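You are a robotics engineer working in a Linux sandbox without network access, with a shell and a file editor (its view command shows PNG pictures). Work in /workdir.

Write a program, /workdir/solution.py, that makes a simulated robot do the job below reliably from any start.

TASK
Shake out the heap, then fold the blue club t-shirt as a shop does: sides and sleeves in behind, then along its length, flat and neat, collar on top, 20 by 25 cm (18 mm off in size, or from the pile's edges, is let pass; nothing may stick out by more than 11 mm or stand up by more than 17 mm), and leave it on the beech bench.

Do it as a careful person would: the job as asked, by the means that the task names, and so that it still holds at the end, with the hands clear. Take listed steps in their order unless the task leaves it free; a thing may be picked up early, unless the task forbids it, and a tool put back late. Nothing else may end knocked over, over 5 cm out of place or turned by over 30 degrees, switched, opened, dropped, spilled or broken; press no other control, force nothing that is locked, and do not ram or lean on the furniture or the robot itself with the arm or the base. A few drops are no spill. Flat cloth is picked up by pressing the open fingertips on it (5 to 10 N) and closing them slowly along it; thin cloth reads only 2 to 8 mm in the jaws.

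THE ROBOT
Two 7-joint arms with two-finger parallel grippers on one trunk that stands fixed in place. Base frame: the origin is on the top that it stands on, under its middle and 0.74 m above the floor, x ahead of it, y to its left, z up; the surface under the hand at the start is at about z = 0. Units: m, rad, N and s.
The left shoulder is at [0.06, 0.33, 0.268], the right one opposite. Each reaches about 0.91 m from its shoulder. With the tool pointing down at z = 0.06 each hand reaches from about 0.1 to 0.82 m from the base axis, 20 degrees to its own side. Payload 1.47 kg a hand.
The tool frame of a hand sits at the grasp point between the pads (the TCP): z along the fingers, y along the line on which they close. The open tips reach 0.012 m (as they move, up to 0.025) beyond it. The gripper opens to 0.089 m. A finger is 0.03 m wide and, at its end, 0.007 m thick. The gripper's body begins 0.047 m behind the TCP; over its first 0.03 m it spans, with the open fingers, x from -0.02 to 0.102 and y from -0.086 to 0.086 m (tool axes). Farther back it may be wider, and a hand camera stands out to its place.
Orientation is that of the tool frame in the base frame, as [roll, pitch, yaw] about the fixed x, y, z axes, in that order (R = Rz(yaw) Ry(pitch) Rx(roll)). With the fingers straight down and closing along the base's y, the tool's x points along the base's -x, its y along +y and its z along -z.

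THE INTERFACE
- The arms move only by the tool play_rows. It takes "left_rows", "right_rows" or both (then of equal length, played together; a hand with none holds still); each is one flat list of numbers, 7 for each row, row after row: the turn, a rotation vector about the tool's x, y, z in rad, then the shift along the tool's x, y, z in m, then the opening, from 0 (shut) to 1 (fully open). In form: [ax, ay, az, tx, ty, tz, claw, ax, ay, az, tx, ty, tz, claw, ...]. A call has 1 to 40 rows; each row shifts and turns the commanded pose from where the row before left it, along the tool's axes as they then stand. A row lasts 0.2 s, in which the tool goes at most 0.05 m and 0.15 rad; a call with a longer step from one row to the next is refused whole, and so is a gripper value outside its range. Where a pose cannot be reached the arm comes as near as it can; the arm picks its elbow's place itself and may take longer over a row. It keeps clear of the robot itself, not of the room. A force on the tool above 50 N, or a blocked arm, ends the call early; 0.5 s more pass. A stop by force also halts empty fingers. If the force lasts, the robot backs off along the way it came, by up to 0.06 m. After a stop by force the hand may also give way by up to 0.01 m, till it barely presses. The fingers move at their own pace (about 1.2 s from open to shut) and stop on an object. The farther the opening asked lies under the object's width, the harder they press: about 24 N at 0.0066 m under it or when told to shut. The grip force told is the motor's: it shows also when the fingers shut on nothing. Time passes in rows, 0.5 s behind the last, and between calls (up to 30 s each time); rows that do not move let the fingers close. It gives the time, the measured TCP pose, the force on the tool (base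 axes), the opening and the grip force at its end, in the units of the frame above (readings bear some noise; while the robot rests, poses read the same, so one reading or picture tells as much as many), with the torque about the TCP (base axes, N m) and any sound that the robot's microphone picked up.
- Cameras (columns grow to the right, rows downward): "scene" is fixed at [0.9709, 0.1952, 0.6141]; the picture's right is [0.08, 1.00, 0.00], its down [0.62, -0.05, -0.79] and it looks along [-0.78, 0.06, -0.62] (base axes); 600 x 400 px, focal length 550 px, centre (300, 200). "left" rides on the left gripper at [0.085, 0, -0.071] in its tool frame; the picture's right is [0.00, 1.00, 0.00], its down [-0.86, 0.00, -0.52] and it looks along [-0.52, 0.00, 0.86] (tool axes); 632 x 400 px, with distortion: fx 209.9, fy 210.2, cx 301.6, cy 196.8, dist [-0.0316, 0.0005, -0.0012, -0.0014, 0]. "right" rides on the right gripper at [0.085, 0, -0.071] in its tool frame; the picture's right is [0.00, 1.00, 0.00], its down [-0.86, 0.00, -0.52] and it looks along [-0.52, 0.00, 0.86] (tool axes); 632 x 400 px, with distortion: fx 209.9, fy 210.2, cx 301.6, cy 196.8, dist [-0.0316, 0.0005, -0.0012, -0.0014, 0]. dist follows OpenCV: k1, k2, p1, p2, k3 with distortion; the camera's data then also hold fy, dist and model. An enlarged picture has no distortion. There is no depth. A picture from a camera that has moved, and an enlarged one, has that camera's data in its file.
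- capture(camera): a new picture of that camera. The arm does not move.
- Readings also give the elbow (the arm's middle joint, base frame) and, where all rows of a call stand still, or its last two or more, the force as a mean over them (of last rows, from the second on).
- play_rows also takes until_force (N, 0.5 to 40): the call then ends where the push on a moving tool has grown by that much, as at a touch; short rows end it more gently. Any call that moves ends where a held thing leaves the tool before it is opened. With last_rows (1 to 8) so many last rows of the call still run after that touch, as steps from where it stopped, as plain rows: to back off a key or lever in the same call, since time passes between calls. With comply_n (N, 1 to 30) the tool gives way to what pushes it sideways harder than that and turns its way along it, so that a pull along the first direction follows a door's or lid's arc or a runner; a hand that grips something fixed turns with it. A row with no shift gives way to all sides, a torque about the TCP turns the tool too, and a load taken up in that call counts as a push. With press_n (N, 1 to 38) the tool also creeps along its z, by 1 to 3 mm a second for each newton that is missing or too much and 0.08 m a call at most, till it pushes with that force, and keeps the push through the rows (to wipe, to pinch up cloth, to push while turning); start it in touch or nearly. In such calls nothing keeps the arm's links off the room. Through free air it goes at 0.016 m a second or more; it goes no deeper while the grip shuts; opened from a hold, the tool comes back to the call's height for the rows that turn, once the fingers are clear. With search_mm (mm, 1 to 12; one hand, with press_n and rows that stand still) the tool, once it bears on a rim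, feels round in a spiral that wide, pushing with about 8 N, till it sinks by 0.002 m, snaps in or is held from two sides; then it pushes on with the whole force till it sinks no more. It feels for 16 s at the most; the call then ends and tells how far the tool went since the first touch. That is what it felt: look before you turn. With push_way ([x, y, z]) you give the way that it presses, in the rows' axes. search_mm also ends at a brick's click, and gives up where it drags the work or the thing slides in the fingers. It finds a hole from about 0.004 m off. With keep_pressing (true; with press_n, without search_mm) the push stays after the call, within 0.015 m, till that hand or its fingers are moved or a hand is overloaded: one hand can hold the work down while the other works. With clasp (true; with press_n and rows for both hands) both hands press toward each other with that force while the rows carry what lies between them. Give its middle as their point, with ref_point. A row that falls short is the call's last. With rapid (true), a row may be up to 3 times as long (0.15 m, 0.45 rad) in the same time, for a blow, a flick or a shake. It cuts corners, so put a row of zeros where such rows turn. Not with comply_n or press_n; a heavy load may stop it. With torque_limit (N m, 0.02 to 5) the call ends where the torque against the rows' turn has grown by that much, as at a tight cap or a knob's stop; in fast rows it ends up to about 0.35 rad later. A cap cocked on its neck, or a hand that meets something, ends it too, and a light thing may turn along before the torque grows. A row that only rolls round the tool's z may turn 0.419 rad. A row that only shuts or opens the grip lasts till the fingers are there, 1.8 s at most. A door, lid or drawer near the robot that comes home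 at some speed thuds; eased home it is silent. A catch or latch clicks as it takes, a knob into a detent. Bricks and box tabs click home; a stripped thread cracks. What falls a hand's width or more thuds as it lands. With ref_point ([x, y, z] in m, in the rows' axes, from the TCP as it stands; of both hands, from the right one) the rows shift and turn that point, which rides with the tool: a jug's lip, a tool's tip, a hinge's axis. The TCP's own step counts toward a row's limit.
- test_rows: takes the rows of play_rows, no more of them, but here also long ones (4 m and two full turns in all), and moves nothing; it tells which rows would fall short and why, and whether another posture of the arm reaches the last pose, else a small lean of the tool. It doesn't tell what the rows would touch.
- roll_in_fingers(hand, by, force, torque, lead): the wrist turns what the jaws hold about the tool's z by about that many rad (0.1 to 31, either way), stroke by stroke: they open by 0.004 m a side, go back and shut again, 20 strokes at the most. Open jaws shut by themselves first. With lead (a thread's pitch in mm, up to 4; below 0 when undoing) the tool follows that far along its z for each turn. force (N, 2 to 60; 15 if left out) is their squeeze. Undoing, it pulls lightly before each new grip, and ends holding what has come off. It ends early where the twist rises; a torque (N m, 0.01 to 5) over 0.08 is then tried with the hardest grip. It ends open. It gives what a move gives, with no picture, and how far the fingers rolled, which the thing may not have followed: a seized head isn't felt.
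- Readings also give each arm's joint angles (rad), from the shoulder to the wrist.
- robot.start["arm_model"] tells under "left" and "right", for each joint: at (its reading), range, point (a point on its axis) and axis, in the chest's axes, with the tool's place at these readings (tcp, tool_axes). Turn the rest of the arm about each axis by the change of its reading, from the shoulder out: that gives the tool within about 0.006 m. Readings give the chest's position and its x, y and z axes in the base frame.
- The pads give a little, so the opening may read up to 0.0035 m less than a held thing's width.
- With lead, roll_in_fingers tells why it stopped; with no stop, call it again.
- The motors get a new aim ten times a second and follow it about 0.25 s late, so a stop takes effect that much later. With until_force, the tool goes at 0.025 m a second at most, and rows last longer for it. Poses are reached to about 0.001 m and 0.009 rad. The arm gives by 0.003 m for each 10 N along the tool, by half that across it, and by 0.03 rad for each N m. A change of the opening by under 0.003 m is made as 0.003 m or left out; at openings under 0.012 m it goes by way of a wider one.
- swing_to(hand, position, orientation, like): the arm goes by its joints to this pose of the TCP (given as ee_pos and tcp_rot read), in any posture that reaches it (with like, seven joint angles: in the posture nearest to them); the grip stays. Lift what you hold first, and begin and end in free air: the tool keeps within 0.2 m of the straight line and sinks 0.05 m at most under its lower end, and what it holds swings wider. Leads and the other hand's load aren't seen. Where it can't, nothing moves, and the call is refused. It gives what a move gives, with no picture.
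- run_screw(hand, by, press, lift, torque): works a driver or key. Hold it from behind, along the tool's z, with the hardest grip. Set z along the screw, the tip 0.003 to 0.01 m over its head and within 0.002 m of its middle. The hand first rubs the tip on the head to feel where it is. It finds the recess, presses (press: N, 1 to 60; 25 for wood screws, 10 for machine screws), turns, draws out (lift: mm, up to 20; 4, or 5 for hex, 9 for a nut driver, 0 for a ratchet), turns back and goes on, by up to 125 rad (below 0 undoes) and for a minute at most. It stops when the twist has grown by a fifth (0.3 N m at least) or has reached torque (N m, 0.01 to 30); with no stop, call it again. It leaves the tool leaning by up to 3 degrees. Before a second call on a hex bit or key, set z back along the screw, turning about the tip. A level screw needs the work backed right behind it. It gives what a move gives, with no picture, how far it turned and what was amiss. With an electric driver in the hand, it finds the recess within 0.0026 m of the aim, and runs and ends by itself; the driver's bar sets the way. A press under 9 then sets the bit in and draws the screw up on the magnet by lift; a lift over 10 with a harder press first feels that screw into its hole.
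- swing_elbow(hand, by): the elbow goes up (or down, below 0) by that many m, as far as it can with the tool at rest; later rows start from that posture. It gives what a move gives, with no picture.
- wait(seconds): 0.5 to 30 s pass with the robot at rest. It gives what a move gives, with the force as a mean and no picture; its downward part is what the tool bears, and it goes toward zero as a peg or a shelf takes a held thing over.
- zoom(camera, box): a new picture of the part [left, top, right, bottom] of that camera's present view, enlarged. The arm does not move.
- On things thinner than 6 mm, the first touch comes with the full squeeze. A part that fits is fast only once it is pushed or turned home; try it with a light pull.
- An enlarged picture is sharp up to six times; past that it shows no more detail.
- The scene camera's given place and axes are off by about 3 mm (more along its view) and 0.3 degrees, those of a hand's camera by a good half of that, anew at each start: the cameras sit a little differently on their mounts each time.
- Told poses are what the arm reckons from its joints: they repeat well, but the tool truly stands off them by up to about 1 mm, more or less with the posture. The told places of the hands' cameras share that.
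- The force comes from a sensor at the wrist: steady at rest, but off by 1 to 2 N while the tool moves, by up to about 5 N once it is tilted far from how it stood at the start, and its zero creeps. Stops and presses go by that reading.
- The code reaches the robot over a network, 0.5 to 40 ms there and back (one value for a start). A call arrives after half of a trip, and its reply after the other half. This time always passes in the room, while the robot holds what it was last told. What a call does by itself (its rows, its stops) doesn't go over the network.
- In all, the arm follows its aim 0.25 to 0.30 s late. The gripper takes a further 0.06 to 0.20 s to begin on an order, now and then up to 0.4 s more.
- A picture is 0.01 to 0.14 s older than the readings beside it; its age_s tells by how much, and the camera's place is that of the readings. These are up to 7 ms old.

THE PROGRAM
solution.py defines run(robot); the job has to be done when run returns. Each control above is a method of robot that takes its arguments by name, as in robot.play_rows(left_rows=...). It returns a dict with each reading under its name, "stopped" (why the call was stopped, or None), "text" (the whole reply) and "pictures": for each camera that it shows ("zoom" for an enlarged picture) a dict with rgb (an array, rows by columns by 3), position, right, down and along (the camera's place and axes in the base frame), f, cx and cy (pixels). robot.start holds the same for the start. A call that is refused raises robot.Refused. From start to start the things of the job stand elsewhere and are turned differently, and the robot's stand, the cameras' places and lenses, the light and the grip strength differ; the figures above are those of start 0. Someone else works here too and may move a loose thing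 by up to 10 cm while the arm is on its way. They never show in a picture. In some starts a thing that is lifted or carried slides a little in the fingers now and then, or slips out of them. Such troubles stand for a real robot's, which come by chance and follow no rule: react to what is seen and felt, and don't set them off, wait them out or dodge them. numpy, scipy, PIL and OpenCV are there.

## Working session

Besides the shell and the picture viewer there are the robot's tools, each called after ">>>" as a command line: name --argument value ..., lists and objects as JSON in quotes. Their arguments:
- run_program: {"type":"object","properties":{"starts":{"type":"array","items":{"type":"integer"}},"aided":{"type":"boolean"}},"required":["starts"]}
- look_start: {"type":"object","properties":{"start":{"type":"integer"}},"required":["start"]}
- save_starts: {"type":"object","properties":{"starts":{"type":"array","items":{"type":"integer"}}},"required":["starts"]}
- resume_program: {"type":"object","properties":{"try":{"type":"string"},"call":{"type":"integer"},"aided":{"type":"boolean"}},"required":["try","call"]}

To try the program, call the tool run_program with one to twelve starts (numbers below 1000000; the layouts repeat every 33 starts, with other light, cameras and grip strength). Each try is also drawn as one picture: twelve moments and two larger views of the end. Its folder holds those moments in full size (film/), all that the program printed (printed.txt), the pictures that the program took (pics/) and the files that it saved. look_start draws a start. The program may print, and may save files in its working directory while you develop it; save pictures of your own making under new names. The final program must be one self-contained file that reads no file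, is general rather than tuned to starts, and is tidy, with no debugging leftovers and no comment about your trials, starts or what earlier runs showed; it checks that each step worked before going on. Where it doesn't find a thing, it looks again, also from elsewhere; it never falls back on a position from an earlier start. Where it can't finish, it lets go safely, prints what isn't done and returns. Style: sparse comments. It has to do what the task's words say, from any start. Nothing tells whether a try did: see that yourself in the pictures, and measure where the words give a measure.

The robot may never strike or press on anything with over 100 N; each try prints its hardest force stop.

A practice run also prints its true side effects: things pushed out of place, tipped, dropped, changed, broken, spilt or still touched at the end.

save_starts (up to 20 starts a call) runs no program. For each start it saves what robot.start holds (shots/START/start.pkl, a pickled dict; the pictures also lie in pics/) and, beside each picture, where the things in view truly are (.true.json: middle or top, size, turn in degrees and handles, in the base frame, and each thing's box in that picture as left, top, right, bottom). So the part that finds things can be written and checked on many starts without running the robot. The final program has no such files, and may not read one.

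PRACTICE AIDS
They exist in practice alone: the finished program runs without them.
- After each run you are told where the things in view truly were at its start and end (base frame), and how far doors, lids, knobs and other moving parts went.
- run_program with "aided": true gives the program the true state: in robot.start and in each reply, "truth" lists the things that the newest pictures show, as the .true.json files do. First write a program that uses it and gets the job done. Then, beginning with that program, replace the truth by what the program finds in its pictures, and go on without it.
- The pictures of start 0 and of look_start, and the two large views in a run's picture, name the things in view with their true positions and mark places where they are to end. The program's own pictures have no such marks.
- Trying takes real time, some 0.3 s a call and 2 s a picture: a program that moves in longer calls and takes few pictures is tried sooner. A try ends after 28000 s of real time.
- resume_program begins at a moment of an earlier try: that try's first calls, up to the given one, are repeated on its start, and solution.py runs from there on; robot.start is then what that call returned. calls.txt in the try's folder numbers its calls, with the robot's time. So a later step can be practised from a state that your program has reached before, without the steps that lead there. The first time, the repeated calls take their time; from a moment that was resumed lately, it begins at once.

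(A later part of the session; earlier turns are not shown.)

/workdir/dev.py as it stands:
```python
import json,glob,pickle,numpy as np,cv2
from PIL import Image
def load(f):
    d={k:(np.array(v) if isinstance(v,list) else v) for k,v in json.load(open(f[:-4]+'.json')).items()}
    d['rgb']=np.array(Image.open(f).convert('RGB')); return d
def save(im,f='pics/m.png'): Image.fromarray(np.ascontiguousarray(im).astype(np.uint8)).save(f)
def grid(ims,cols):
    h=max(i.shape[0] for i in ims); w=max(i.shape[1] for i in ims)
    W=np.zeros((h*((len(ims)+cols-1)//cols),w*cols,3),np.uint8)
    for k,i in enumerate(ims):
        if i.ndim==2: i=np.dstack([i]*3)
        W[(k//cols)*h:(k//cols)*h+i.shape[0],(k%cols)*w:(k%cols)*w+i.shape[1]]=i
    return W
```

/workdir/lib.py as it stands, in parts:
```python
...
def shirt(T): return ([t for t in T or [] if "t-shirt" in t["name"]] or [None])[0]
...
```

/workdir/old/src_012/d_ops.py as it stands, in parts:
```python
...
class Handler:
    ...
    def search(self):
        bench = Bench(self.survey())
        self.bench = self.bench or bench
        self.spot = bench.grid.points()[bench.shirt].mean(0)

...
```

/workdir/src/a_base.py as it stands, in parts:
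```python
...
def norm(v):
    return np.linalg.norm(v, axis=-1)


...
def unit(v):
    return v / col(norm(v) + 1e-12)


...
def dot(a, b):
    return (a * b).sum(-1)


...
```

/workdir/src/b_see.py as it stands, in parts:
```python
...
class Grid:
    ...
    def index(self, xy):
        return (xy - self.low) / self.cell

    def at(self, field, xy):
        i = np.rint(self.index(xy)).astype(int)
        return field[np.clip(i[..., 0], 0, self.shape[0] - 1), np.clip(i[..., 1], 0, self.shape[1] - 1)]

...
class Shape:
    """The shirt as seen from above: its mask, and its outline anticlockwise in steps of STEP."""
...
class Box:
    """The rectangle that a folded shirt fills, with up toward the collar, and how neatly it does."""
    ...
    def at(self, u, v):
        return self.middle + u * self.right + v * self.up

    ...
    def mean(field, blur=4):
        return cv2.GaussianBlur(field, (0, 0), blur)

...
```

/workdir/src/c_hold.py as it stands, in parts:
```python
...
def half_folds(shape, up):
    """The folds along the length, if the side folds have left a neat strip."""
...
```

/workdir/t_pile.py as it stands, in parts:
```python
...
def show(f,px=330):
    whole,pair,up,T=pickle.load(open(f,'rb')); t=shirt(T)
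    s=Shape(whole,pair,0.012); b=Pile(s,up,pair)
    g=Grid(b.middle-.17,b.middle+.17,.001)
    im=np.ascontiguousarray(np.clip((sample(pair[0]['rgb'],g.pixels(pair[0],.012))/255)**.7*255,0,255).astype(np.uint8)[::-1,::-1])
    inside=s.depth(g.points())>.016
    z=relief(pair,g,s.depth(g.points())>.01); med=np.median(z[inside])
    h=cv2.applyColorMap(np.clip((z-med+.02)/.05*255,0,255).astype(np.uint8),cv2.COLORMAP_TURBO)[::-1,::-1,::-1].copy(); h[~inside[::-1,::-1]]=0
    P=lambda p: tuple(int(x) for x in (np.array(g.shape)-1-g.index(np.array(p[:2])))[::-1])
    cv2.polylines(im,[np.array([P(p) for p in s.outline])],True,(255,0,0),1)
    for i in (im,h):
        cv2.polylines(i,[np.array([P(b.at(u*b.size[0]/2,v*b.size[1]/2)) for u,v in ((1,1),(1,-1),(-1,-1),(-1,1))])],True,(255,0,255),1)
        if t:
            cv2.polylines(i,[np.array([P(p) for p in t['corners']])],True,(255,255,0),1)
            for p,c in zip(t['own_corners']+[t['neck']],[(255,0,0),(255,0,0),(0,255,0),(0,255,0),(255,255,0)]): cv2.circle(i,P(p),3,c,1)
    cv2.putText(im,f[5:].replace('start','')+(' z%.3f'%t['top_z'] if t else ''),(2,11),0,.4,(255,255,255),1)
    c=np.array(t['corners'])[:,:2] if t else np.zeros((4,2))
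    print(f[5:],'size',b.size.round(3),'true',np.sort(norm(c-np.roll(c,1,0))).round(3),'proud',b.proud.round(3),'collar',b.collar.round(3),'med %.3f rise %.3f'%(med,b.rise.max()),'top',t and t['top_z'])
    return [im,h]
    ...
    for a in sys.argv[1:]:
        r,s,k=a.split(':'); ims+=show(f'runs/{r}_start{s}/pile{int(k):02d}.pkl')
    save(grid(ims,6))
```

```bash
cd /workdir && for d in runs/030_start*; do echo $d; grep -E "PILE|GOOD|BAD|TROUBLE|no pat" $d/log.txt | cut -c1-200; done
```

```text
runs/030_start100
[3120] PILE size [0.203, 0.23] proud [0.003, 0.001, 0.003, 0.002] filled 0.996 collar [0.005, 0.003] height 0.022 0.014
[3386] PILE size [0.204, 0.234] proud [0.002, 0.001, 0.003, 0.003] filled 0.993 collar [0.005, -0.0] height 0.018 0.009
[3548] PILE size [0.205, 0.235] proud [0.002, 0.001, 0.003, 0.003] filled 0.992 collar [0.004, -0.0] height 0.017 0.009
[3780] PILE size [0.204, 0.237] proud [0.002, 0.001, 0.005, 0.003] filled 0.995 collar [0.003, -0.003] height 0.017 0.007
[3783] BAD 0.916
[4039] TROUBLE the fingers are empty 
[4272] TROUBLE the fingers are empty 
[6228] PILE size [0.198, 0.234] proud [0.006, 0.001, 0.002, 0.003] filled 0.998 collar [0.009, -0.006] height 0.021 0.017
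[6417] PILE size [0.199, 0.238] proud [0.003, 0.001, 0.002, 0.004] filled 0.998 collar [0.009, -0.007] height 0.021 0.009
[6544] PILE size [0.201, 0.238] proud [0.002, 0.001, 0.002, 0.004] filled 0.997 collar [0.009, -0.007] height 0.017 0.008
[6706] PILE size [0.2, 0.24] proud [0.002, 0.001, 0.001, 0.003] filled 0.995 collar [0.008, -0.01] height 0.014 0.009
[6708] GOOD 0.731
runs/030_start101
[3473] PILE size [0.197, 0.23] proud [0.007, 0.003, 0.003, 0.004] filled 0.995 collar [0.003, -0.005] height 0.027 0.015
[3691] PILE size [0.198, 0.235] proud [0.006, 0.001, 0.002, 0.003] filled 0.985 collar [0.002, -0.007] height 0.022 0.01
[3837] PILE size [0.199, 0.234] proud [0.006, 0.001, 0.002, 0.002] filled 0.981 collar [0.002, -0.007] height 0.019 0.01
[4062] PILE size [0.198, 0.237] proud [0.006, 0.001, 0.002, 0.005] filled 0.98 collar [0.002, -0.01] height 0.018 0.014
[4198] PILE size [0.198, 0.236] proud [0.007, 0.001, 0.002, 0.004] filled 0.982 collar [0.002, -0.005] height 0.017 0.009
[4201] BAD 0.922
[6255] PILE size [0.29, 0.159] proud [0.017, 0.002, 0.008, 0.089] filled 1.008 collar [-0.036, 0.126] height 0.04 0.011
[6257] BAD 8.13
runs/030_start104
[3273] PILE size [0.199, 0.237] proud [0.003, 0.001, 0.003, 0.002] filled 0.991 collar [0.008, -0.006] height 0.028 0.017
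[3526] PILE size [0.201, 0.241] proud [0.003, 0.001, 0.002, 0.002] filled 0.984 collar [0.007, -0.01] height 0.023 0.015
[3710] PILE size [0.202, 0.241] proud [0.004, 0.001, 0.002, 0.002] filled 0.985 collar [0.007, -0.01] height 0.021 0.015
[3932] PILE size [0.202, 0.243] proud [0.006, 0.001, 0.002, 0.001] filled 0.984 collar [0.007, -0.012] height 0.019 0.015
[4114] PILE size [0.203, 0.243] proud [0.005, 0.001, 0.002, 0.001] filled 0.984 collar [0.008, -0.013] height 0.018 0.014
[4117] GOOD 0.824
runs/030_start105
[2347] PILE size [0.199, 0.237] proud [0.004, 0.001, 0.003, 0.007] filled 0.978 collar [0.009, -0.015] height 0.027 0.01
[2564] PILE size [0.2, 0.239] proud [0.003, 0.001, 0.001, 0.006] filled 0.975 collar [0.01, -0.008] height 0.02 0.008
[2756] PILE size [0.2, 0.239] proud [0.003, 0.001, 0.002, 0.006] filled 0.979 collar [0.01, -0.013] height 0.02 0.006
[3044] PILE size [0.2, 0.239] proud [0.002, 0.001, 0.002, 0.006] filled 0.981 collar [0.01, -0.015] height 0.022 0.01
[3047] GOOD 0.817
runs/030_start108
[4157] PILE size [0.197, 0.208] proud [0.003, 0.001, 0.001, 0.014] filled 1.001 collar [-0.002, 0.028] height 0.02 0.027
[4160] BAD 2.514
[5859] PILE size [0.196, 0.222] proud [0.003, 0.002, 0.002, 0.008] filled 0.995 collar [0.002, 0.012] height 0.023 0.016
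[6069] PILE size [0.196, 0.235] proud [0.003, 0.001, 0.001, 0.002] filled 0.976 collar [0.002, 0.006] height 0.015 0.01
[6173] PILE size [0.198, 0.234] proud [0.003, 0.001, 0.001, 0.002] filled 0.976 collar [0.001, 0.007] height 0.014 0.007
[6337] PILE size [0.198, 0.234] proud [0.004, 0.001, 0.002, 0.003] filled 0.981 collar [0.001, 0.006] height 0.013 0.007
[6340] BAD 1.051
runs/030_start112
[2364] PILE size [0.199, 0.234] proud [0.002, 0.001, 0.0, 0.003] filled 0.99 collar [-0.001, -0.004] height 0.02 0.02
[2583] PILE size [0.2, 0.237] proud [0.002, 0.001, 0.002, 0.001] filled 0.988 collar [0.001, -0.006] height 0.015 0.009
[2763] PILE size [0.201, 0.237] proud [0.002, 0.001, 0.002, 0.001] filled 0.987 collar [0.001, -0.005] height 0.015 0.007
[3031] PILE size [0.201, 0.239] proud [0.002, 0.001, 0.003, 0.002] filled 0.988 collar [0.002, -0.008] height 0.013 0.009
[3035] GOOD 0.8
runs/030_start114
[2819] PILE size [0.198, 0.236] proud [0.002, 0.001, 0.005, 0.004] filled 0.983 collar [-0.006, -0.008] height 0.026 0.02
[2819]   no pat [[0.306, -0.104], [0.298, -0.073], [0.29, -0.042], [0.282, -0.012], [0.275, 0.019], [0.267, 0.05], [0.438, -0.07], [0.402, 0.085], [0.474, -0.054], [0.437, 0.09], [0.457, 0.099], [0.46
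[2819]   no pat [[0.306, -0.104], [0.298, -0.073], [0.29, -0.042], [0.282, -0.012], [0.275, 0.019], [0.267, 0.05], [0.438, -0.07], [0.402, 0.085]]
[2897]   no pat [[0.275, 0.019], [0.267, 0.05], [0.438, -0.07], [0.402, 0.085]]
[2950]   no pat [[0.438, -0.07], [0.402, 0.085]]
[2985]   no pat [[0.402, 0.085]]
[3118] PILE size [0.199, 0.24] proud [0.002, 0.001, 0.006, 0.004] filled 0.983 collar [-0.01, -0.01] height 0.024 0.015
[3118]   no pat [[0.361, -0.059], [0.343, 0.07], [0.383, -0.031], [0.373, 0.054], [0.408, -0.077], [0.417, -0.022], [0.397, 0.084], [0.453, -0.065], [0.431, 0.093]]
[3208]   no pat [[0.417, -0.022], [0.397, 0.084], [0.453, -0.065], [0.431, 0.093]]
[3208]   no pat [[0.417, -0.022], [0.397, 0.084]]
[3223]   no pat [[0.397, 0.084]]
[3278] PILE size [0.2, 0.24] proud [0.002, 0.001, 0.007, 0.004] filled 0.985 collar [-0.01, -0.009] height 0.021 0.014
[3278]   no pat [[0.307, -0.105], [0.299, -0.074], [0.291, -0.043], [0.283, -0.012], [0.275, 0.019], [0.267, 0.05], [0.339, -0.097], [0.397, 0.084], [0.442, -0.069], [0.475, -0.058], [0.46, 0.101], [0
[3278]   no pat [[0.307, -0.105], [0.299, -0.074], [0.291, -0.043], [0.283, -0.012], [0.275, 0.019], [0.267, 0.05], [0.339, -0.097], [0.397, 0.084]]
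[3324]   no pat [[0.275, 0.019], [0.267, 0.05], [0.339, -0.097], [0.397, 0.084]]
[3357]   no pat [[0.339, -0.097], [0.397, 0.084]]
[3384]   no pat [[0.397, 0.084]]
[3502] PILE size [0.201, 0.242] proud [0.001, 0.001, 0.005, 0.003] filled 0.979 collar [-0.011, -0.012] height 0.021 0.015
[3502]   no pat [[0.357, -0.093], [0.368, -0.048], [0.417, -0.077], [0.399, 0.085], [0.453, -0.067], [0.434, 0.089], [0.482, -0.049], [0.478, -0.014], [0.467, 0.076]]
[3502]   no pat [[0.357, -0.093], [0.368, -0.048], [0.417, -0.077], [0.399, 0.085], [0.453, -0.067]]
[3550]   no pat [[0.399, 0.085], [0.453, -0.067]]
[3550]   no pat [[0.399, 0.085]]
[3640] PILE size [0.201, 0.243] proud [0.001, 0.001, 0.004, 0.002] filled 0.979 collar [-0.011, -0.013] height 0.022 0.016
[3643] BAD 0.941
[5550] TROUBLE stopped in row 3 (right hand): the held thing left the tool; the commanded pose is now the measured one 
[6836] PILE size [0.201, 0.238] proud [0.002, 0.002, 0.002, 0.002] filled 0.994 collar [-0.005, -0.007] height 0.022 0.024
[6836]   no pat [[0.304, -0.105], [0.296, -0.074], [0.288, -0.043], [0.28, -0.011], [0.272, 0.02], [0.264, 0.051], [0.37, -0.055], [0.384, 0.08], [0.426, -0.067], [0.418, 0.09], [0.455, 0.1], [0.463, 
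[6903]   no pat [[0.426, -0.067], [0.418, 0.09], [0.455, 0.1], [0.463, 0.068], [0.471, 0.037], [0.479, 0.006], [0.487, -0.025], [0.495, -0.057]]
[6903]   no pat [[0.426, -0.067], [0.418, 0.09], [0.455, 0.1], [0.463, 0.068]]
[6903]   no pat [[0.426, -0.067], [0.418, 0.09]]
[6916]   no pat [[0.418, 0.09]]
[6986] PILE size [0.204, 0.241] proud [0.002, 0.001, 0.001, 0.003] filled 0.984 collar [-0.006, -0.01] height 0.021 0.02
[6986]   no pat [[0.347, -0.096], [0.352, -0.065], [0.383, -0.082], [0.357, 0.077], [0.399, -0.042], [0.425, -0.074], [0.398, 0.088], [0.452, -0.051], [0.433, 0.089]]
[7055]   no pat [[0.425, -0.074], [0.398, 0.088], [0.452, -0.051], [0.433, 0.089]]
[7055]   no pat [[0.425, -0.074], [0.398, 0.088]]
[7072]   no pat [[0.398, 0.088]]
[7115] PILE size [0.206, 0.24] proud [0.002, 0.001, 0.001, 0.003] filled 0.984 collar [-0.006, -0.009] height 0.019 0.019
[7115]   no pat [[0.306, -0.109], [0.298, -0.077], [0.289, -0.045], [0.281, -0.012], [0.272, 0.02], [0.264, 0.052], [0.367, 0.079], [0.407, -0.043], [0.402, 0.088], [0.436, 0.097], [0.457, 0.103], [0.
[7198]   no pat [[0.402, 0.088], [0.436, 0.097], [0.457, 0.103], [0.466, 0.071], [0.474, 0.039], [0.483, 0.007], [0.491, -0.025], [0.5, -0.057]]
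[7198]   no pat [[0.402, 0.088], [0.436, 0.097], [0.457, 0.103], [0.466, 0.071]]
[7198]   no pat [[0.402, 0.088], [0.436, 0.097]]
[7198]   no pat [[0.402, 0.088]]
[7304] PILE size [0.206, 0.242] proud [0.002, 0.001, 0.001, 0.003] filled 0.982 collar [-0.005, -0.011] height 0.021 0.018
[7304]   no pat [[0.359, -0.06], [0.359, 0.076], [0.404, -0.077], [0.398, -0.042], [0.396, 0.086], [0.437, -0.065], [0.454, -0.034], [0.43, 0.091], [0.472, -0.065]]
[7304]   no pat [[0.359, -0.06], [0.359, 0.076], [0.404, -0.077], [0.398, -0.042], [0.396, 0.086]]
[7348]   no pat [[0.398, -0.042], [0.396, 0.086]]
[7364]   no pat [[0.396, 0.086]]
[7432] PILE size [0.206, 0.242] proud [0.002, 0.002, 0.001, 0.003] filled 0.985 collar [-0.005, -0.01] height 0.019 0.019
[7435] BAD 1.118
runs/030_start118
[3405] PILE size [0.196, 0.239] proud [0.004, 0.006, 0.002, 0.004] filled 0.992 collar [0.007, -0.016] height 0.03 0.01
[3651] PILE size [0.196, 0.243] proud [0.003, 0.002, 0.002, 0.003] filled 0.987 collar [0.009, -0.017] height 0.023 0.009
[3798] PILE size [0.198, 0.241] proud [0.003, 0.001, 0.002, 0.003] filled 0.99 collar [0.008, -0.013] height 0.021 0.007
[4028] PILE size [0.198, 0.241] proud [0.003, 0.001, 0.002, 0.004] filled 0.988 collar [0.008, -0.011] height 0.024 0.014
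[4161] PILE size [0.199, 0.239] proud [0.003, 0.001, 0.003, 0.004] filled 0.992 collar [0.009, -0.013] height 0.02 0.008
[4164] GOOD 0.767
runs/030_start119
[3869] PILE size [0.2, 0.229] proud [0.002, 0.0, 0.001, 0.006] filled 0.998 collar [-0.001, 0.005] height 0.023 0.011
[4097] PILE size [0.199, 0.234] proud [0.002, 0.001, 0.003, 0.005] filled 0.995 collar [0.001, 0.001] height 0.017 0.007
[4223] PILE size [0.199, 0.235] proud [0.002, 0.001, 0.003, 0.004] filled 0.996 collar [0.001, -0.001] height 0.016 0.007
[4400] PILE size [0.2, 0.236] proud [0.002, 0.001, 0.004, 0.002] filled 0.993 collar [0.002, -0.002] height 0.017 0.006
[4402] BAD 0.934
[6426] PILE size [0.202, 0.24] proud [0.002, 0.003, 0.002, 0.004] filled 0.994 collar [0.001, -0.021] height 0.027 0.016
[6601] PILE size [0.203, 0.245] proud [0.002, 0.001, 0.001, 0.003] filled 0.984 collar [-0.0, -0.022] height 0.023 0.011
[6687] PILE size [0.205, 0.245] proud [0.002, 0.001, 0.003, 0.003] filled 0.98 collar [-0.0, -0.023] height 0.021 0.007
[6689] BAD 1.255
runs/030_start124
[2282] PILE size [0.199, 0.239] proud [0.005, 0.001, 0.002, 0.001] filled 0.992 collar [0.001, -0.004] height 0.024 0.016
[2521] PILE size [0.199, 0.24] proud [0.004, 0.001, 0.002, 0.001] filled 0.998 collar [0.0, -0.012] height 0.018 0.007
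[2662] PILE size [0.2, 0.239] proud [0.004, 0.001, 0.002, 0.001] filled 0.998 collar [0.001, -0.008] height 0.018 0.006
[2888] PILE size [0.2, 0.238] proud [0.003, 0.001, 0.003, 0.001] filled 1.0 collar [0.001, -0.012] height 0.018 0.006
[2892] GOOD 0.828
runs/030_start128
[2032] PILE size [0.206, 0.232] proud [0.001, 0.001, 0.002, 0.008] filled 0.998 collar [-0.017, 0.002] height 0.027 0.017
[2331] PILE size [0.206, 0.235] proud [0.002, 0.001, 0.002, 0.005] filled 0.997 collar [-0.018, 0.002] height 0.024 0.009
[2493] PILE size [0.208, 0.235] proud [0.003, 0.001, 0.003, 0.006] filled 0.995 collar [-0.017, 0.003] height 0.023 0.007
[2716] PILE size [0.209, 0.238] proud [0.003, 0.001, 0.003, 0.008] filled 0.986 collar [-0.017, 0.0] height 0.022 0.008
[2720] BAD 0.964
[4896] PILE size [0.197, 0.236] proud [0.001, 0.001, 0.002, 0.002] filled 0.996 collar [-0.006, -0.004] height 0.025 0.015
[5077] PILE size [0.197, 0.24] proud [0.0, 0.0, 0.002, 0.003] filled 0.999 collar [-0.008, -0.009] height 0.021 0.009
[5198] PILE size [0.197, 0.24] proud [0.001, 0.0, 0.002, 0.003] filled 0.997 collar [-0.008, -0.011] height 0.021 0.009
[5401] PILE size [0.198, 0.242] proud [0.001, 0.001, 0.001, 0.002] filled 0.996 collar [-0.01, -0.012] height 0.019 0.008
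[5405] GOOD 0.671
runs/030_start99
[2087] PILE size [0.198, 0.232] proud [0.001, 0.001, 0.002, 0.005] filled 0.98 collar [-0.002, 0.001] height 0.021 0.015
[2354] PILE size [0.199, 0.234] proud [0.001, 0.001, 0.002, 0.004] filled 0.977 collar [-0.001, 0.0] height 0.018 0.011
[2502] PILE size [0.2, 0.234] proud [0.0, 0.0, 0.002, 0.004] filled 0.976 collar [-0.001, -0.0] height 0.016 0.01
[2741] PILE size [0.2, 0.235] proud [0.001, 0.0, 0.002, 0.004] filled 0.973 collar [-0.002, -0.002] height 0.018 0.009
[2744] BAD 0.99
[4214] PILE size [0.194, 0.233] proud [0.005, 0.003, 0.002, 0.002] filled 1.005 collar [0.01, -0.009] height 0.022 0.019
[4395] PILE size [0.195, 0.238] proud [0.002, 0.002, 0.001, 0.002] filled 0.996 collar [0.012, -0.012] height 0.017 0.018
[4504] PILE size [0.195, 0.239] proud [0.001, 0.001, 0.002, 0.002] filled 0.997 collar [0.012, -0.012] height 0.018 0.019
[4682] PILE size [0.195, 0.238] proud [0.001, 0.002, 0.002, 0.002] filled 0.997 collar [0.013, -0.013] height 0.017 0.008
[4685] GOOD 0.823
```

```bash
cd /workdir && cat t_pile.py; cat lib.py; cat > t_top.py <<'EOF'
from lib import *
px=int(sys.argv[1]); cols=int(sys.argv[2]); ims=[]
for a in sys.argv[3:]:
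    r,s,k=a.split(':'); whole,pair,up,T=pickle.load(open(f'runs/{r}_start{s}/pile{int(k):02d}.pkl','rb')); t=shirt(T); S=Shape(whole,pair[:1],.014); b=Box(S,up)
    v,u=np.meshgrid(np.linspace(.14,-.14,int(px*.28/.24)),np.linspace(-.12,.12,px),indexing='ij')
    xy=b.middle+u[...,None]*b.right+v[...,None]*b.up
    i=S.grid.index(xy).astype(np.float32); im=cv2.remap(S.rgb,i[...,1],i[...,0],cv2.INTER_LINEAR)
    m=np.median(im[100:-100,100:-100].reshape(-1,3),0); im=np.ascontiguousarray(np.clip((im-m)*(200/m[2])+[70,110,160],0,255).astype(np.uint8))
    def P(p): d=np.array(p[:2])-b.middle; return int((dot(d,b.right)+.12)/.24*px),int((.14-dot(d,b.up))/.24*px)
    if t:
        for p,c in zip(t['own_corners']+[t['neck']]+t['corners'],[(255,0,0)]*2+[(0,255,0)]*2+[(255,255,0)]+[(255,255,255)]*4): cv2.circle(im,P(p),3,c,1)
    cv2.putText(im,a+(' %.3f'%t['top_z'] if t else ''),(2,12),0,.45,(0,0,0),1); ims.append(im)
save(grid(ims,cols))
EOF
python t_top.py 380 5 030:100:4 030:100:8 030:101:5 030:104:5 030:105:4 030:108:1 030:108:5 030:112:4 030:114:5 030:114:10 030:118:5 030:119:4 030:119:7 030:124:4 030:128:4 030:128:8 030:99:4 030:99:8 030:108:2 030:124:1
```

```text
from lib import *
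def show(f,px=330):
    whole,pair,up,T=pickle.load(open(f,'rb')); t=shirt(T)
    s=Shape(whole,pair,0.012); b=Pile(s,up,pair)
    g=Grid(b.middle-.17,b.middle+.17,.001)
    im=np.ascontiguousarray(np.clip((sample(pair[0]['rgb'],g.pixels(pair[0],.012))/255)**.7*255,0,255).astype(np.uint8)[::-1,::-1])
    inside=s.depth(g.points())>.016
    z=relief(pair,g,s.depth(g.points())>.01); med=np.median(z[inside])
    h=cv2.applyColorMap(np.clip((z-med+.02)/.05*255,0,255).astype(np.uint8),cv2.COLORMAP_TURBO)[::-1,::-1,::-1].copy(); h[~inside[::-1,::-1]]=0
    P=lambda p: tuple(int(x) for x in (np.array(g.shape)-1-g.index(np.array(p[:2])))[::-1])
    cv2.polylines(im,[np.array([P(p) for p in s.outline])],True,(255,0,0),1)
    for i in (im,h):
        cv2.polylines(i,[np.array([P(b.at(u*b.size[0]/2,v*b.size[1]/2)) for u,v in ((1,1),(1,-1),(-1,-1),(-1,1))])],True,(255,0,255),1)
        if t:
            cv2.polylines(i,[np.array([P(p) for p in t['corners']])],True,(255,255,0),1)
            for p,c in zip(t['own_corners']+[t['neck']],[(255,0,0),(255,0,0),(0,255,0),(0,255,0),(255,255,0)]): cv2.circle(i,P(p),3,c,1)
    cv2.putText(im,f[5:].replace('start','')+(' z%.3f'%t['top_z'] if t else ''),(2,11),0,.4,(255,255,255),1)
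    c=np.array(t['corners'])[:,:2] if t else np.zeros((4,2))
    print(f[5:],'size',b.size.round(3),'true',np.sort(norm(c-np.roll(c,1,0))).round(3),'proud',b.proud.round(3),'collar',b.collar.round(3),'med %.3f rise %.3f'%(med,b.rise.max()),'top',t and t['top_z'])
    return [im,h]
if __name__=='__main__':
    ims=[]
    for a in sys.argv[1:]:
        r,s,k=a.split(':'); ims+=show(f'runs/{r}_start{s}/pile{int(k):02d}.pkl')
    save(grid(ims,6))
from dev import *
import sys,time,os
SRC=''.join(open(f'src/{f}.py').read() for f in ('a_base','b_see','b_tee','c_plan','c_hold','d_ops','e_main'))
exec(SRC.replace('open("log.txt", "a")','open("/tmp/log.txt","w")').replace('open(f"look','open(f"/tmp/look').replace('open(f"pile','open(f"/tmp/pile'))
def survey_pics(d,n=4): return [load(f) for f in [f for f in sorted(glob.glob(d+'/pics/*.png')) if not f.split('/')[-1].startswith('000') and 'zoom' not in f and 'scene' not in f][:n]]
def shirt(T): return ([t for t in T or [] if "t-shirt" in t["name"]] or [None])[0]
def getshape(f):
    whole,tiles,T=pickle.load(open(f,'rb'))[:3]
    return Shape(whole,tiles),shirt(T)
def canvas(s,px,span=0.72):
    mid=(s.outline.min(0)+s.outline.max(0))/2
    g=Grid(mid-span/2,mid+span/2,span/px)
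    i=s.grid.index(g.points()).astype(np.float32); k=span/px/s.grid.cell
    im=cv2.remap(cv2.GaussianBlur(s.rgb,(0,0),max(k/3,.3)),i[...,1],i[...,0],cv2.INTER_LINEAR,borderValue=(90,90,90))
    im=np.ascontiguousarray(np.clip((im/255)**0.7*255,0,255).astype(np.uint8)[::-1,::-1])
    return im,lambda p: tuple(int(x) for x in (np.array(g.shape)-1-g.index(np.array(p[:2])))[::-1])
```

View /workdir/pics/m.png

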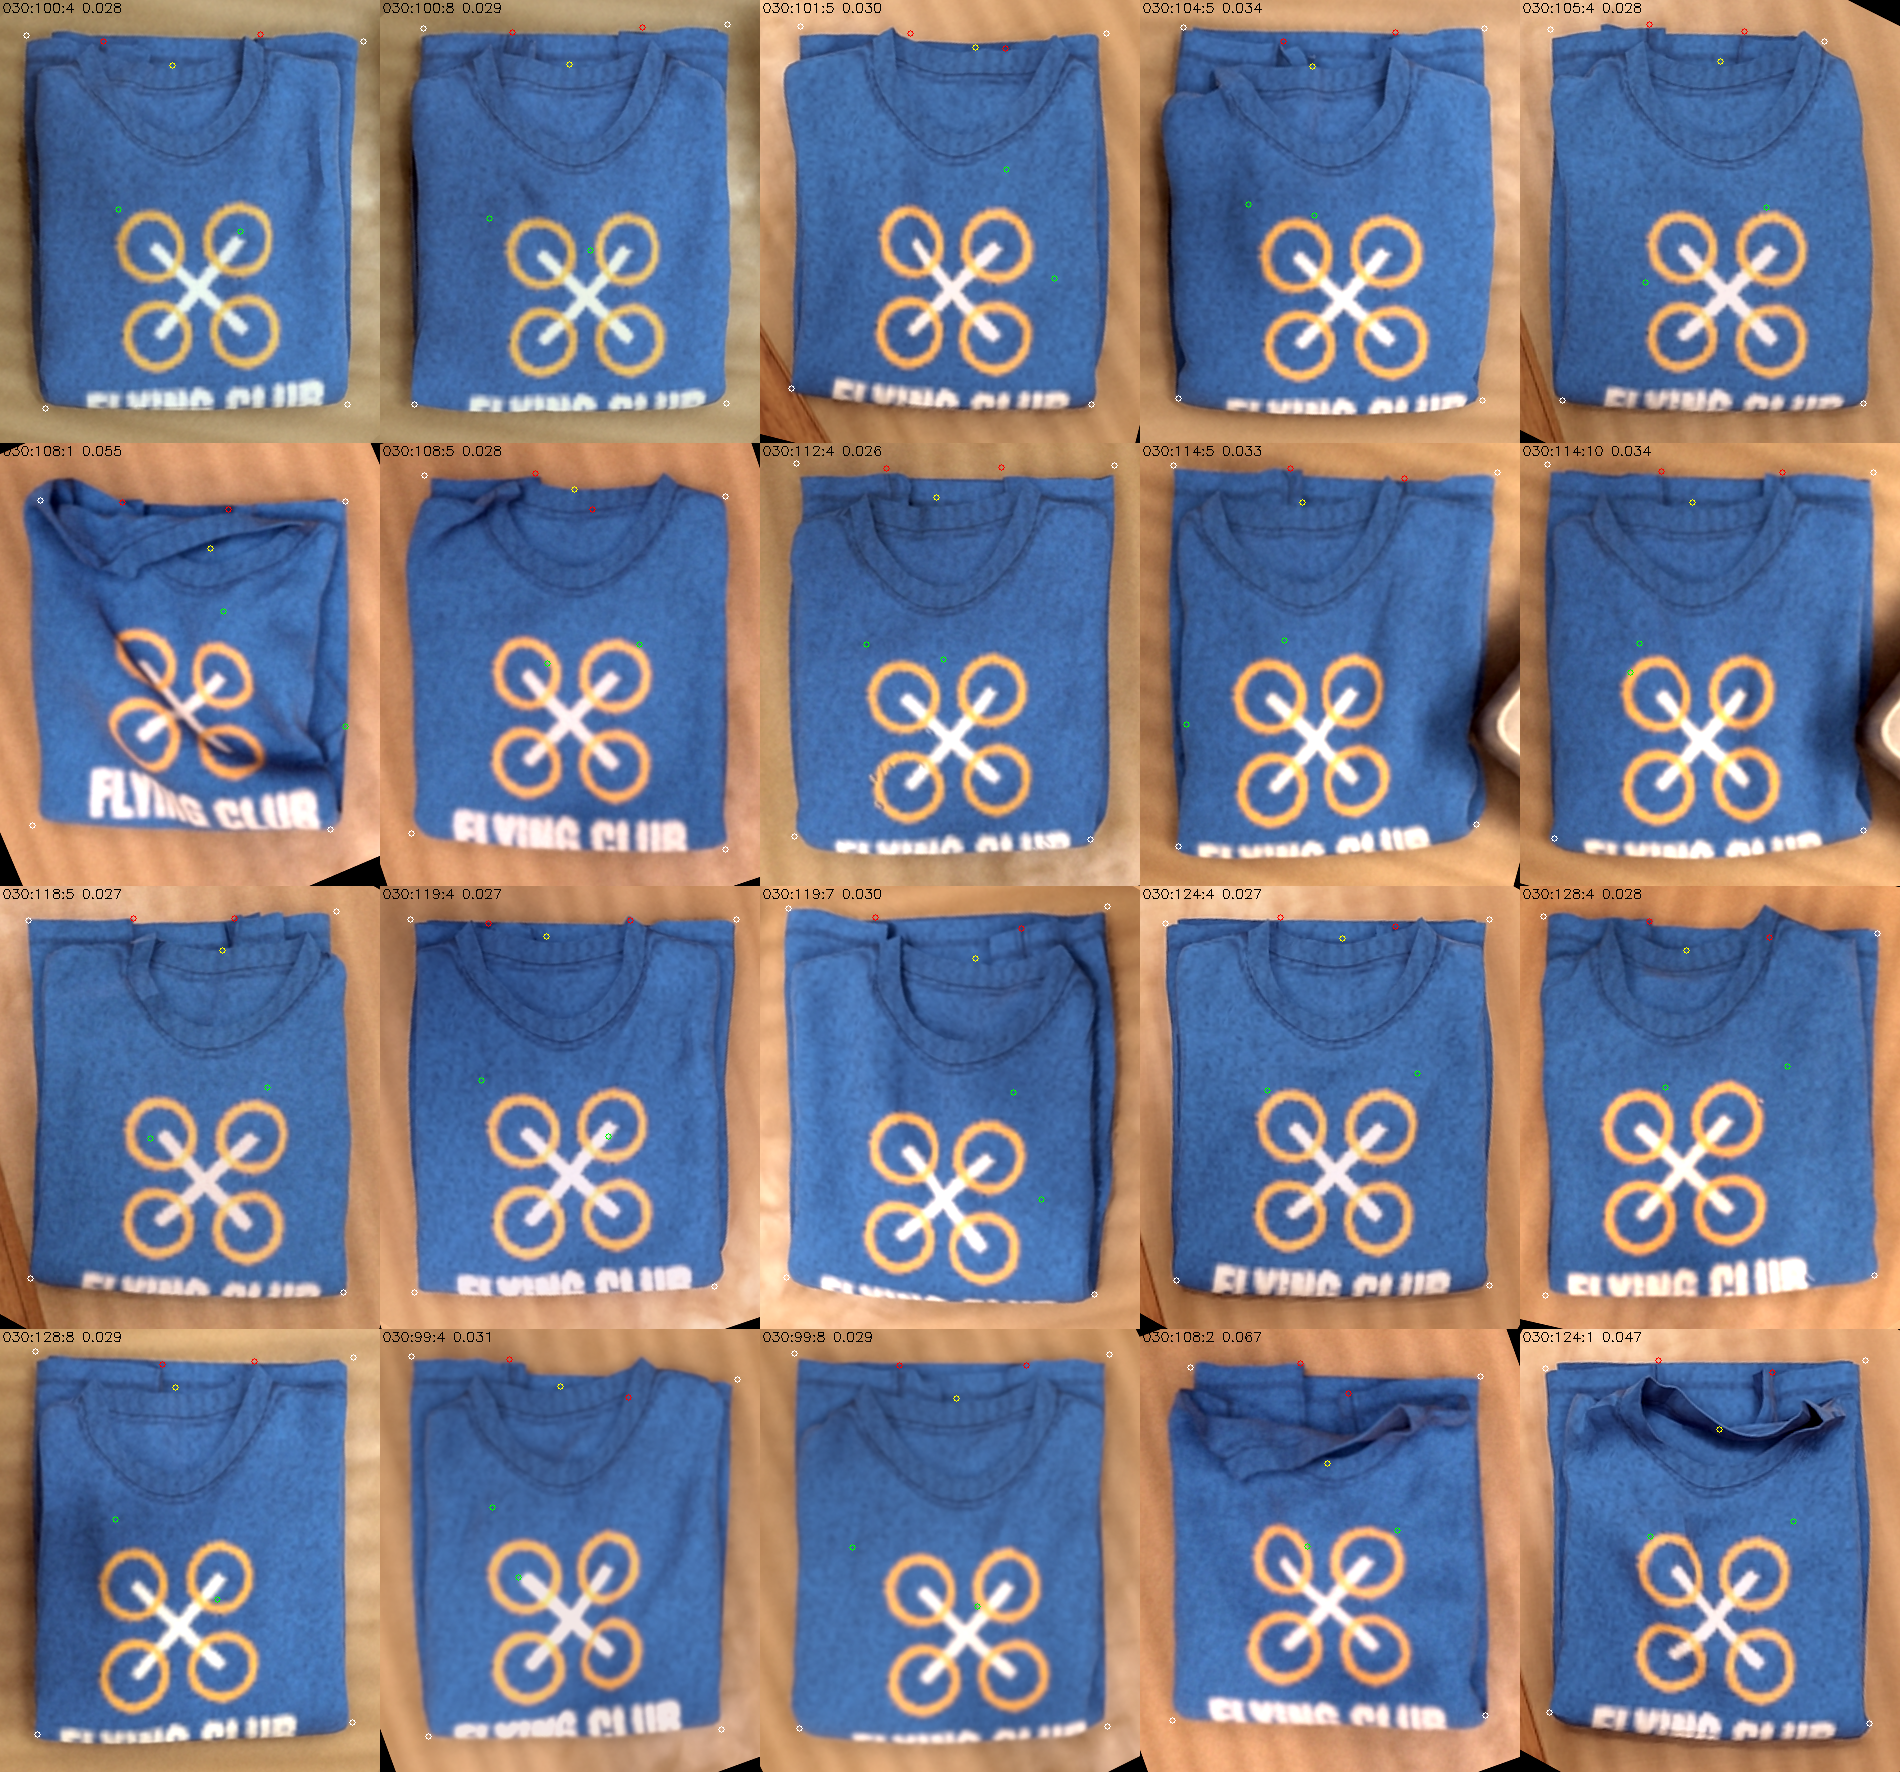

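```bash
cd /workdir && cat > t_hf.py <<'EOF'
from lib import *
import re
first=True
for d in sorted(glob.glob('runs/%s_start*'%sys.argv[1])):
    L=open(d+'/log.txt').read().split('\n')
    for i,l in enumerate(L):
        if 'DID half' not in l: continue
        j=max(k for k in range(i) if 'LOOK' in L[k]); seg=L[j:i]
        look=int(re.search(r'LOOK (\d+)',L[j])[1])
        whole,tiles,T=pickle.load(open(f'{d}/look{look:02d}.pkl','rb'))[:3]; t0=shirt(T)
        if first: print(t0); first=False
        pull=[x.split()[4] for x in seg if 'try half' in x][-1]
        gaps=[x.split('gaps')[1] for x in seg if 'gaps' in x]
        hem=[x.split('hem')[1] for x in seg if '  hem ' in x]
        strip=[re.search(r'STRIP (\[[^\]]*\])',x)[1] for x in seg if 'STRIP' in x]
        ks=[]
        for x in L[i+1:]:
            if 'DID' in x: break
            m=re.search(r'INSPECT (\d+)',x)
            if m: ks.append(int(m[1]))
        out=[]
        for k in (ks[0],ks[min(1,len(ks)-1)],ks[-1]):
            w,pair,up,T=pickle.load(open(f'{d}/pile{k:02d}.pkl','rb')); t=shirt(T); s=Shape(w,pair,.012); b=Box(s,up); b2=Box(Shape(w,pair,.003),up)
            edge=dot(b2.at(0,b2.size[1]/2)-b.middle,b.up); n=dot(np.array(t['neck'][:2])-b.middle,b.up)
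            out.append('L %.3f n %.3f'%(edge+b.size[1]/2,edge-n))
        hm=np.mean(t0['own_corners'][:2],0)[:2]
        print(d[10:],look,'pull',pull,'up',b.up.round(1),'gaps',*gaps,'strip',*strip,'true %.3f'%norm(hm-t0['neck'][:2]),'hem',*hem,'|',' | '.join(out))
EOF
python t_hf.py 030
```

```text
{'name': 'blue club t-shirt', 'centre': [0.435, 0.027, 0.007], 'corners': [[0.176, 0.103, 0.005], [0.196, -0.106, 0.002], [0.656, -0.028, 0.01], [0.631, 0.142, 0.012]], 'top_z': 0.033, 'own_corners': [[0.193, -0.061, 0.011], [0.178, 0.043, 0.008], [0.563, -0.006, 0.015], [0.538, 0.088, 0.019]], 'lies_open': 0.52, 'neck': [0.651, 0.042, 0.002]}
tart100 10 pull 0 up [-1.  -0.1] gaps  [7.2, 7.5] strip [0.201, 0.477] true 0.468 hem  -0.009 [-0.103, 0.105]  -0.01 [-0.115, 0.103] | L 0.233 n 0.020 | L 0.237 n 0.021 | L 0.239 n 0.023
tart100 24 pull 0 up [-1.  -0.1] gaps  [8.1, 6.0] strip [0.198, 0.478] true 0.471 hem  -0.004 [-0.101, 0.097]  -0.005 [-0.11, 0.088] | L 0.237 n 0.020 | L 0.241 n 0.021 | L 0.243 n 0.024
tart101 12 pull 0.05 up [ 0.2 -1. ] gaps  [6.7, 6.5] strip [0.186, 0.479] true 0.471 hem  -0.016 [-0.08, 0.105]  -0.018 [-0.086, 0.103] | L 0.233 n 0.012 | L 0.237 n 0.011 | L 0.239 n 0.011
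tart101 24 pull 0.05 up [ 0.4 -0.9] gaps  [7.6, 7.3] strip [0.192, 0.48] true 0.477 hem  -0.015 [-0.09, 0.109]  -0.017 [-0.094, 0.109] | L 0.230 n 0.033 | L 0.230 n 0.033 | L 0.230 n 0.033
tart104 11 pull 0 up [-1.  0.] gaps  [5.4, 5.1] strip [0.193, 0.474] true 0.463 hem  -0.005 [-0.106, 0.084]  -0.007 [-0.111, 0.083] | L 0.240 n 0.023 | L 0.244 n 0.024 | L 0.245 n 0.026
tart105 7 pull 0.1 up [ 0.4 -0.9] gaps  [5.2, 6.8] strip [0.188, 0.478] true 0.470 hem  -0.015 [-0.067, 0.112]  -0.015 [-0.056, 0.113] | L 0.240 n 0.022 | L 0.242 n 0.021 | L 0.241 n 0.021
tart108 14 pull 0.1 up [0.4 0.9] gaps  [6.7, 6.7] strip [0.194, 0.48] true 0.472 hem  -0.028 [-0.096, 0.096]  -0.03 [-0.092, 0.1] | L 0.210 n 0.033 | L 0.210 n 0.033 | L 0.210 n 0.033
tart108 24 pull 0.1 up [0.3 0.9] gaps  [6.7, 7.3] strip [0.192, 0.477] true 0.472 hem  -0.018 [-0.091, 0.091]  -0.022 [-0.09, 0.091] | L 0.225 n 0.058 | L 0.238 n 0.011 | L 0.237 n 0.009
tart112 7 pull 0.1 up [0.2 1. ] gaps  [7.2, 7.2] strip [0.196, 0.476] true 0.472 hem  -0.016 [-0.111, 0.09]  -0.022 [-0.106, 0.088] | L 0.237 n 0.015 | L 0.240 n 0.014 | L 0.241 n 0.017
tart114 10 pull 0 up [-1.  -0.3] gaps  [7.3, 6.0] strip [0.195, 0.477] true 0.472 hem  -0.003 [-0.096, 0.098]  -0.007 [-0.102, 0.095] | L 0.239 n 0.019 | L 0.243 n 0.020 | L 0.246 n 0.023
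tart114 27 pull 0 up [-1.  -0.3] gaps  [6.8, 6.5] strip [0.196, 0.476] true 0.469 hem  -0.002 [-0.104, 0.099]  -0.006 [-0.108, 0.092] | L 0.240 n 0.028 | L 0.244 n 0.022 | L 0.244 n 0.021
tart118 11 pull 0.05 up [ 0.5 -0.9] gaps  [5.5, 4.8] strip [0.193, 0.484] true 0.476 hem  -0.013 [-0.078, 0.112]  -0.01 [-0.081, 0.118] | L 0.242 n 0.030 | L 0.245 n 0.026 | L 0.242 n 0.023
tart119 13 pull 0.1 up [0.3 0.9] gaps  [6.4, 7.1] strip [0.194, 0.479] true 0.471 hem  -0.018 [-0.115, 0.084]  -0.02 [-0.111, 0.085] | L 0.231 n 0.010 | L 0.236 n 0.012 | L 0.239 n 0.013
tart119 24 pull 0.05 up [-1.   0.2] gaps  [5.3, 5.3] strip [0.19, 0.477] true 0.464 hem  -0.01 [-0.095, 0.11]  -0.014 [-0.092, 0.103] | L 0.242 n 0.035 | L 0.248 n 0.033 | L 0.248 n 0.032
tart124 7 pull 0.05 up [ 0.5 -0.9] gaps  [5.8, 6.8] strip [0.192, 0.476] true 0.469 hem  -0.012 [-0.094, 0.106]  -0.011 [-0.088, 0.109] | L 0.241 n 0.046 | L 0.242 n 0.016 | L 0.241 n 0.015
tart128 6 pull 0.05 up [ 0.2 -1. ] gaps  [6.0, 8.4] strip [0.201, 0.471] true 0.464 hem  -0.012 [-0.104, 0.1]  -0.014 [-0.103, 0.102] | L 0.235 n 0.032 | L 0.237 n 0.025 | L 0.240 n 0.022
tart128 16 pull 0 up [-1.   0.1] gaps  [6.0, 5.7] strip [0.195, 0.482] true 0.470 hem  -0.008 [-0.109, 0.088]  -0.008 [-0.107, 0.093] | L 0.239 n 0.017 | L 0.243 n 0.018 | L 0.245 n 0.021
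tart99 7 pull 0.1 up [0.3 0.9] gaps  [6.5, 6.8] strip [0.193, 0.473] true 0.465 hem  -0.013 [-0.111, 0.094]  -0.017 [-0.103, 0.096] | L 0.235 n 0.017 | L 0.237 n 0.017 | L 0.238 n 0.017
tart99 14 pull 0.1 up [0.4 0.9] gaps  [6.5, 7.7] strip [0.194, 0.475] true 0.466 hem  -0.015 [-0.112, 0.087]  -0.019 [-0.103, 0.09] | L 0.235 n 0.025 | L 0.240 n 0.026 | L 0.241 n 0.027
```

```bash
cd /workdir && cat > t_hf2.py <<'EOF'
from lib import *
import re
rows=[]
for d in sorted(glob.glob('runs/%s_start*'%sys.argv[1])):
    L=open(d+'/log.txt').read().split('\n')
    for i,l in enumerate(L):
        if 'DID half' not in l: continue
        j=max(k for k in range(i) if 'LOOK' in L[k]); seg=L[j:i]
        look=int(re.search(r'LOOK (\d+)',L[j])[1])
        whole,tiles,T=pickle.load(open(f'{d}/look{look:02d}.pkl','rb'))[:3]; t0=shirt(T); S=Shape(whole,tiles)
        hm=np.mean(t0['own_corners'][:2],0)[:2]; up=unit(t0['neck'][:2]-hm); B=Box(S,up); up=B.up
        pull=float([x.split()[4] for x in seg if 'try half' in x][-1])
        gap=np.mean(eval([x.split('gaps')[1] for x in seg if 'gaps' in x][-1]))
        hem=np.mean([float(x.split('hem')[1].split()[0]) for x in seg if '  hem ' in x])
        plays=[np.array([eval(x)[:3] for x in re.findall(r' [lr] (\[[^\]]*\])',p)]) for p in seg if ' play ' in p]
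        k0=[k for k,p in enumerate([p for p in seg if ' play ' in p]) if 'press_n' in p][-1]
        V=lambda p: dot(np.array(p)[...,:2]-B.middle,up)-B.size[1]/2*0
        top=B.outline[B.outline[:,1]>B.size[1]/2-.06]; mid=top[np.abs(top[:,0])<.03]
        F=half_folds(S,up)[0]
        ks=[]
        for x in L[i+1:]:
            if 'DID' in x: break
            m=re.search(r'INSPECT (\d+)',x)
            if m: ks.append(int(m[1]))
        if len(ks)<2: continue
        w,pair,u2,T=pickle.load(open(f'{d}/pile{ks[1]:02d}.pkl','rb')); t=shirt(T); b2=Box(Shape(w,pair,.003),u2)
        edge=V(b2.at(0,b2.size[1]/2)); neck=V(t['neck']); seen=-B.size[1]/2+.105+pull-hem
        root=V(F.root); rel=V(plays[k0+2]).mean()
        r=dict(pull=pull,gap=gap/1000,tips=top[:,1].max()-root,mid=mid[:,1].min()-root,tneck=V(t0['neck'])-root,pinch=V(plays[k0]).mean()-root,hem_err=seen-edge,rel=rel-seen,neck_rel=rel-neck,n=neck-edge)
        rows.append(r); print(d[14:],look,' '.join('%s %.3f'%kv for kv in r.items()))
pickle.dump(rows,open('/tmp/rows.pkl','wb'))
A={k:np.array([r[k] for r in rows]) for k in rows[0]}
for k in A: print(k,'%.4f %.4f'%(A[k].mean(),A[k].std()),'r(n) %.2f r(neck_rel) %.2f'%(np.corrcoef(A[k],A['n'])[0,1],np.corrcoef(A[k],A['neck_rel'])[0,1]))
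EOF
python t_hf2.py 030
```

```text
100 10 pull 0.000 gap 0.007 tips 0.060 mid 0.046 tneck 0.048 pinch 0.001 hem_err 0.001 rel 0.071 neck_rel 0.052 n 0.021
100 24 pull 0.000 gap 0.007 tips 0.061 mid 0.046 tneck 0.048 pinch 0.002 hem_err -0.001 rel 0.074 neck_rel 0.052 n 0.021
101 12 pull 0.050 gap 0.007 tips 0.061 mid 0.043 tneck 0.045 pinch -0.001 hem_err 0.027 rel 0.073 neck_rel 0.087 n 0.014
104 11 pull 0.000 gap 0.005 tips 0.061 mid 0.043 tneck 0.042 pinch 0.002 hem_err -0.001 rel 0.072 neck_rel 0.047 n 0.024
105 7 pull 0.100 gap 0.006 tips 0.060 mid 0.042 tneck 0.045 pinch -0.002 hem_err 0.000 rel 0.071 neck_rel 0.051 n 0.021
108 24 pull 0.100 gap 0.007 tips 0.065 mid 0.045 tneck 0.052 pinch -0.001 hem_err 0.049 rel 0.077 neck_rel 0.115 n 0.011
112 7 pull 0.100 gap 0.007 tips 0.063 mid 0.051 tneck 0.052 pinch 0.000 hem_err 0.002 rel 0.076 neck_rel 0.064 n 0.014
114 10 pull 0.000 gap 0.007 tips 0.058 mid 0.043 tneck 0.045 pinch 0.002 hem_err 0.001 rel 0.070 neck_rel 0.050 n 0.021
114 27 pull 0.000 gap 0.007 tips 0.059 mid 0.042 tneck 0.044 pinch 0.002 hem_err 0.001 rel 0.071 neck_rel 0.050 n 0.022
118 11 pull 0.050 gap 0.005 tips 0.058 mid 0.041 tneck 0.039 pinch -0.002 hem_err 0.004 rel 0.070 neck_rel 0.047 n 0.027
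119 13 pull 0.100 gap 0.007 tips 0.060 mid 0.047 tneck 0.049 pinch -0.002 hem_err 0.002 rel 0.072 neck_rel 0.063 n 0.012
119 24 pull 0.050 gap 0.005 tips 0.058 mid 0.041 tneck 0.042 pinch 0.002 hem_err 0.005 rel 0.071 neck_rel 0.042 n 0.033
124 7 pull 0.050 gap 0.006 tips 0.063 mid 0.042 tneck 0.044 pinch -0.003 hem_err 0.003 rel 0.074 neck_rel 0.061 n 0.016
128 6 pull 0.050 gap 0.007 tips 0.069 mid 0.049 tneck 0.053 pinch -0.000 hem_err 0.004 rel 0.081 neck_rel 0.059 n 0.025
128 16 pull 0.000 gap 0.006 tips 0.057 mid 0.041 tneck 0.042 pinch 0.001 hem_err -0.001 rel 0.069 neck_rel 0.050 n 0.018
99 7 pull 0.100 gap 0.007 tips 0.060 mid 0.047 tneck 0.045 pinch -0.002 hem_err 0.018 rel 0.072 neck_rel 0.073 n 0.017
99 14 pull 0.100 gap 0.007 tips 0.064 mid 0.047 tneck 0.046 pinch -0.001 hem_err 0.005 rel 0.076 neck_rel 0.054 n 0.026
pull 0.0500 0.0420 r(n) -0.32 r(neck_rel) 0.47
gap 0.0065 0.0007 r(n) -0.45 r(neck_rel) 0.40
tips 0.0611 0.0029 r(n) -0.15 r(neck_rel) 0.45
mid 0.0445 0.0029 r(n) -0.26 r(neck_rel) 0.24
tneck 0.0459 0.0038 r(n) -0.44 r(neck_rel) 0.49
pinch -0.0001 0.0016 r(n) 0.35 r(neck_rel) -0.34
hem_err 0.0070 0.0127 r(n) -0.49 r(neck_rel) 0.94
rel 0.0729 0.0029 r(n) -0.15 r(neck_rel) 0.45
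neck_rel 0.0598 0.0174 r(n) -0.71 r(neck_rel) 1.00
n 0.0202 0.0058 r(n) 1.00 r(neck_rel) -0.71
```

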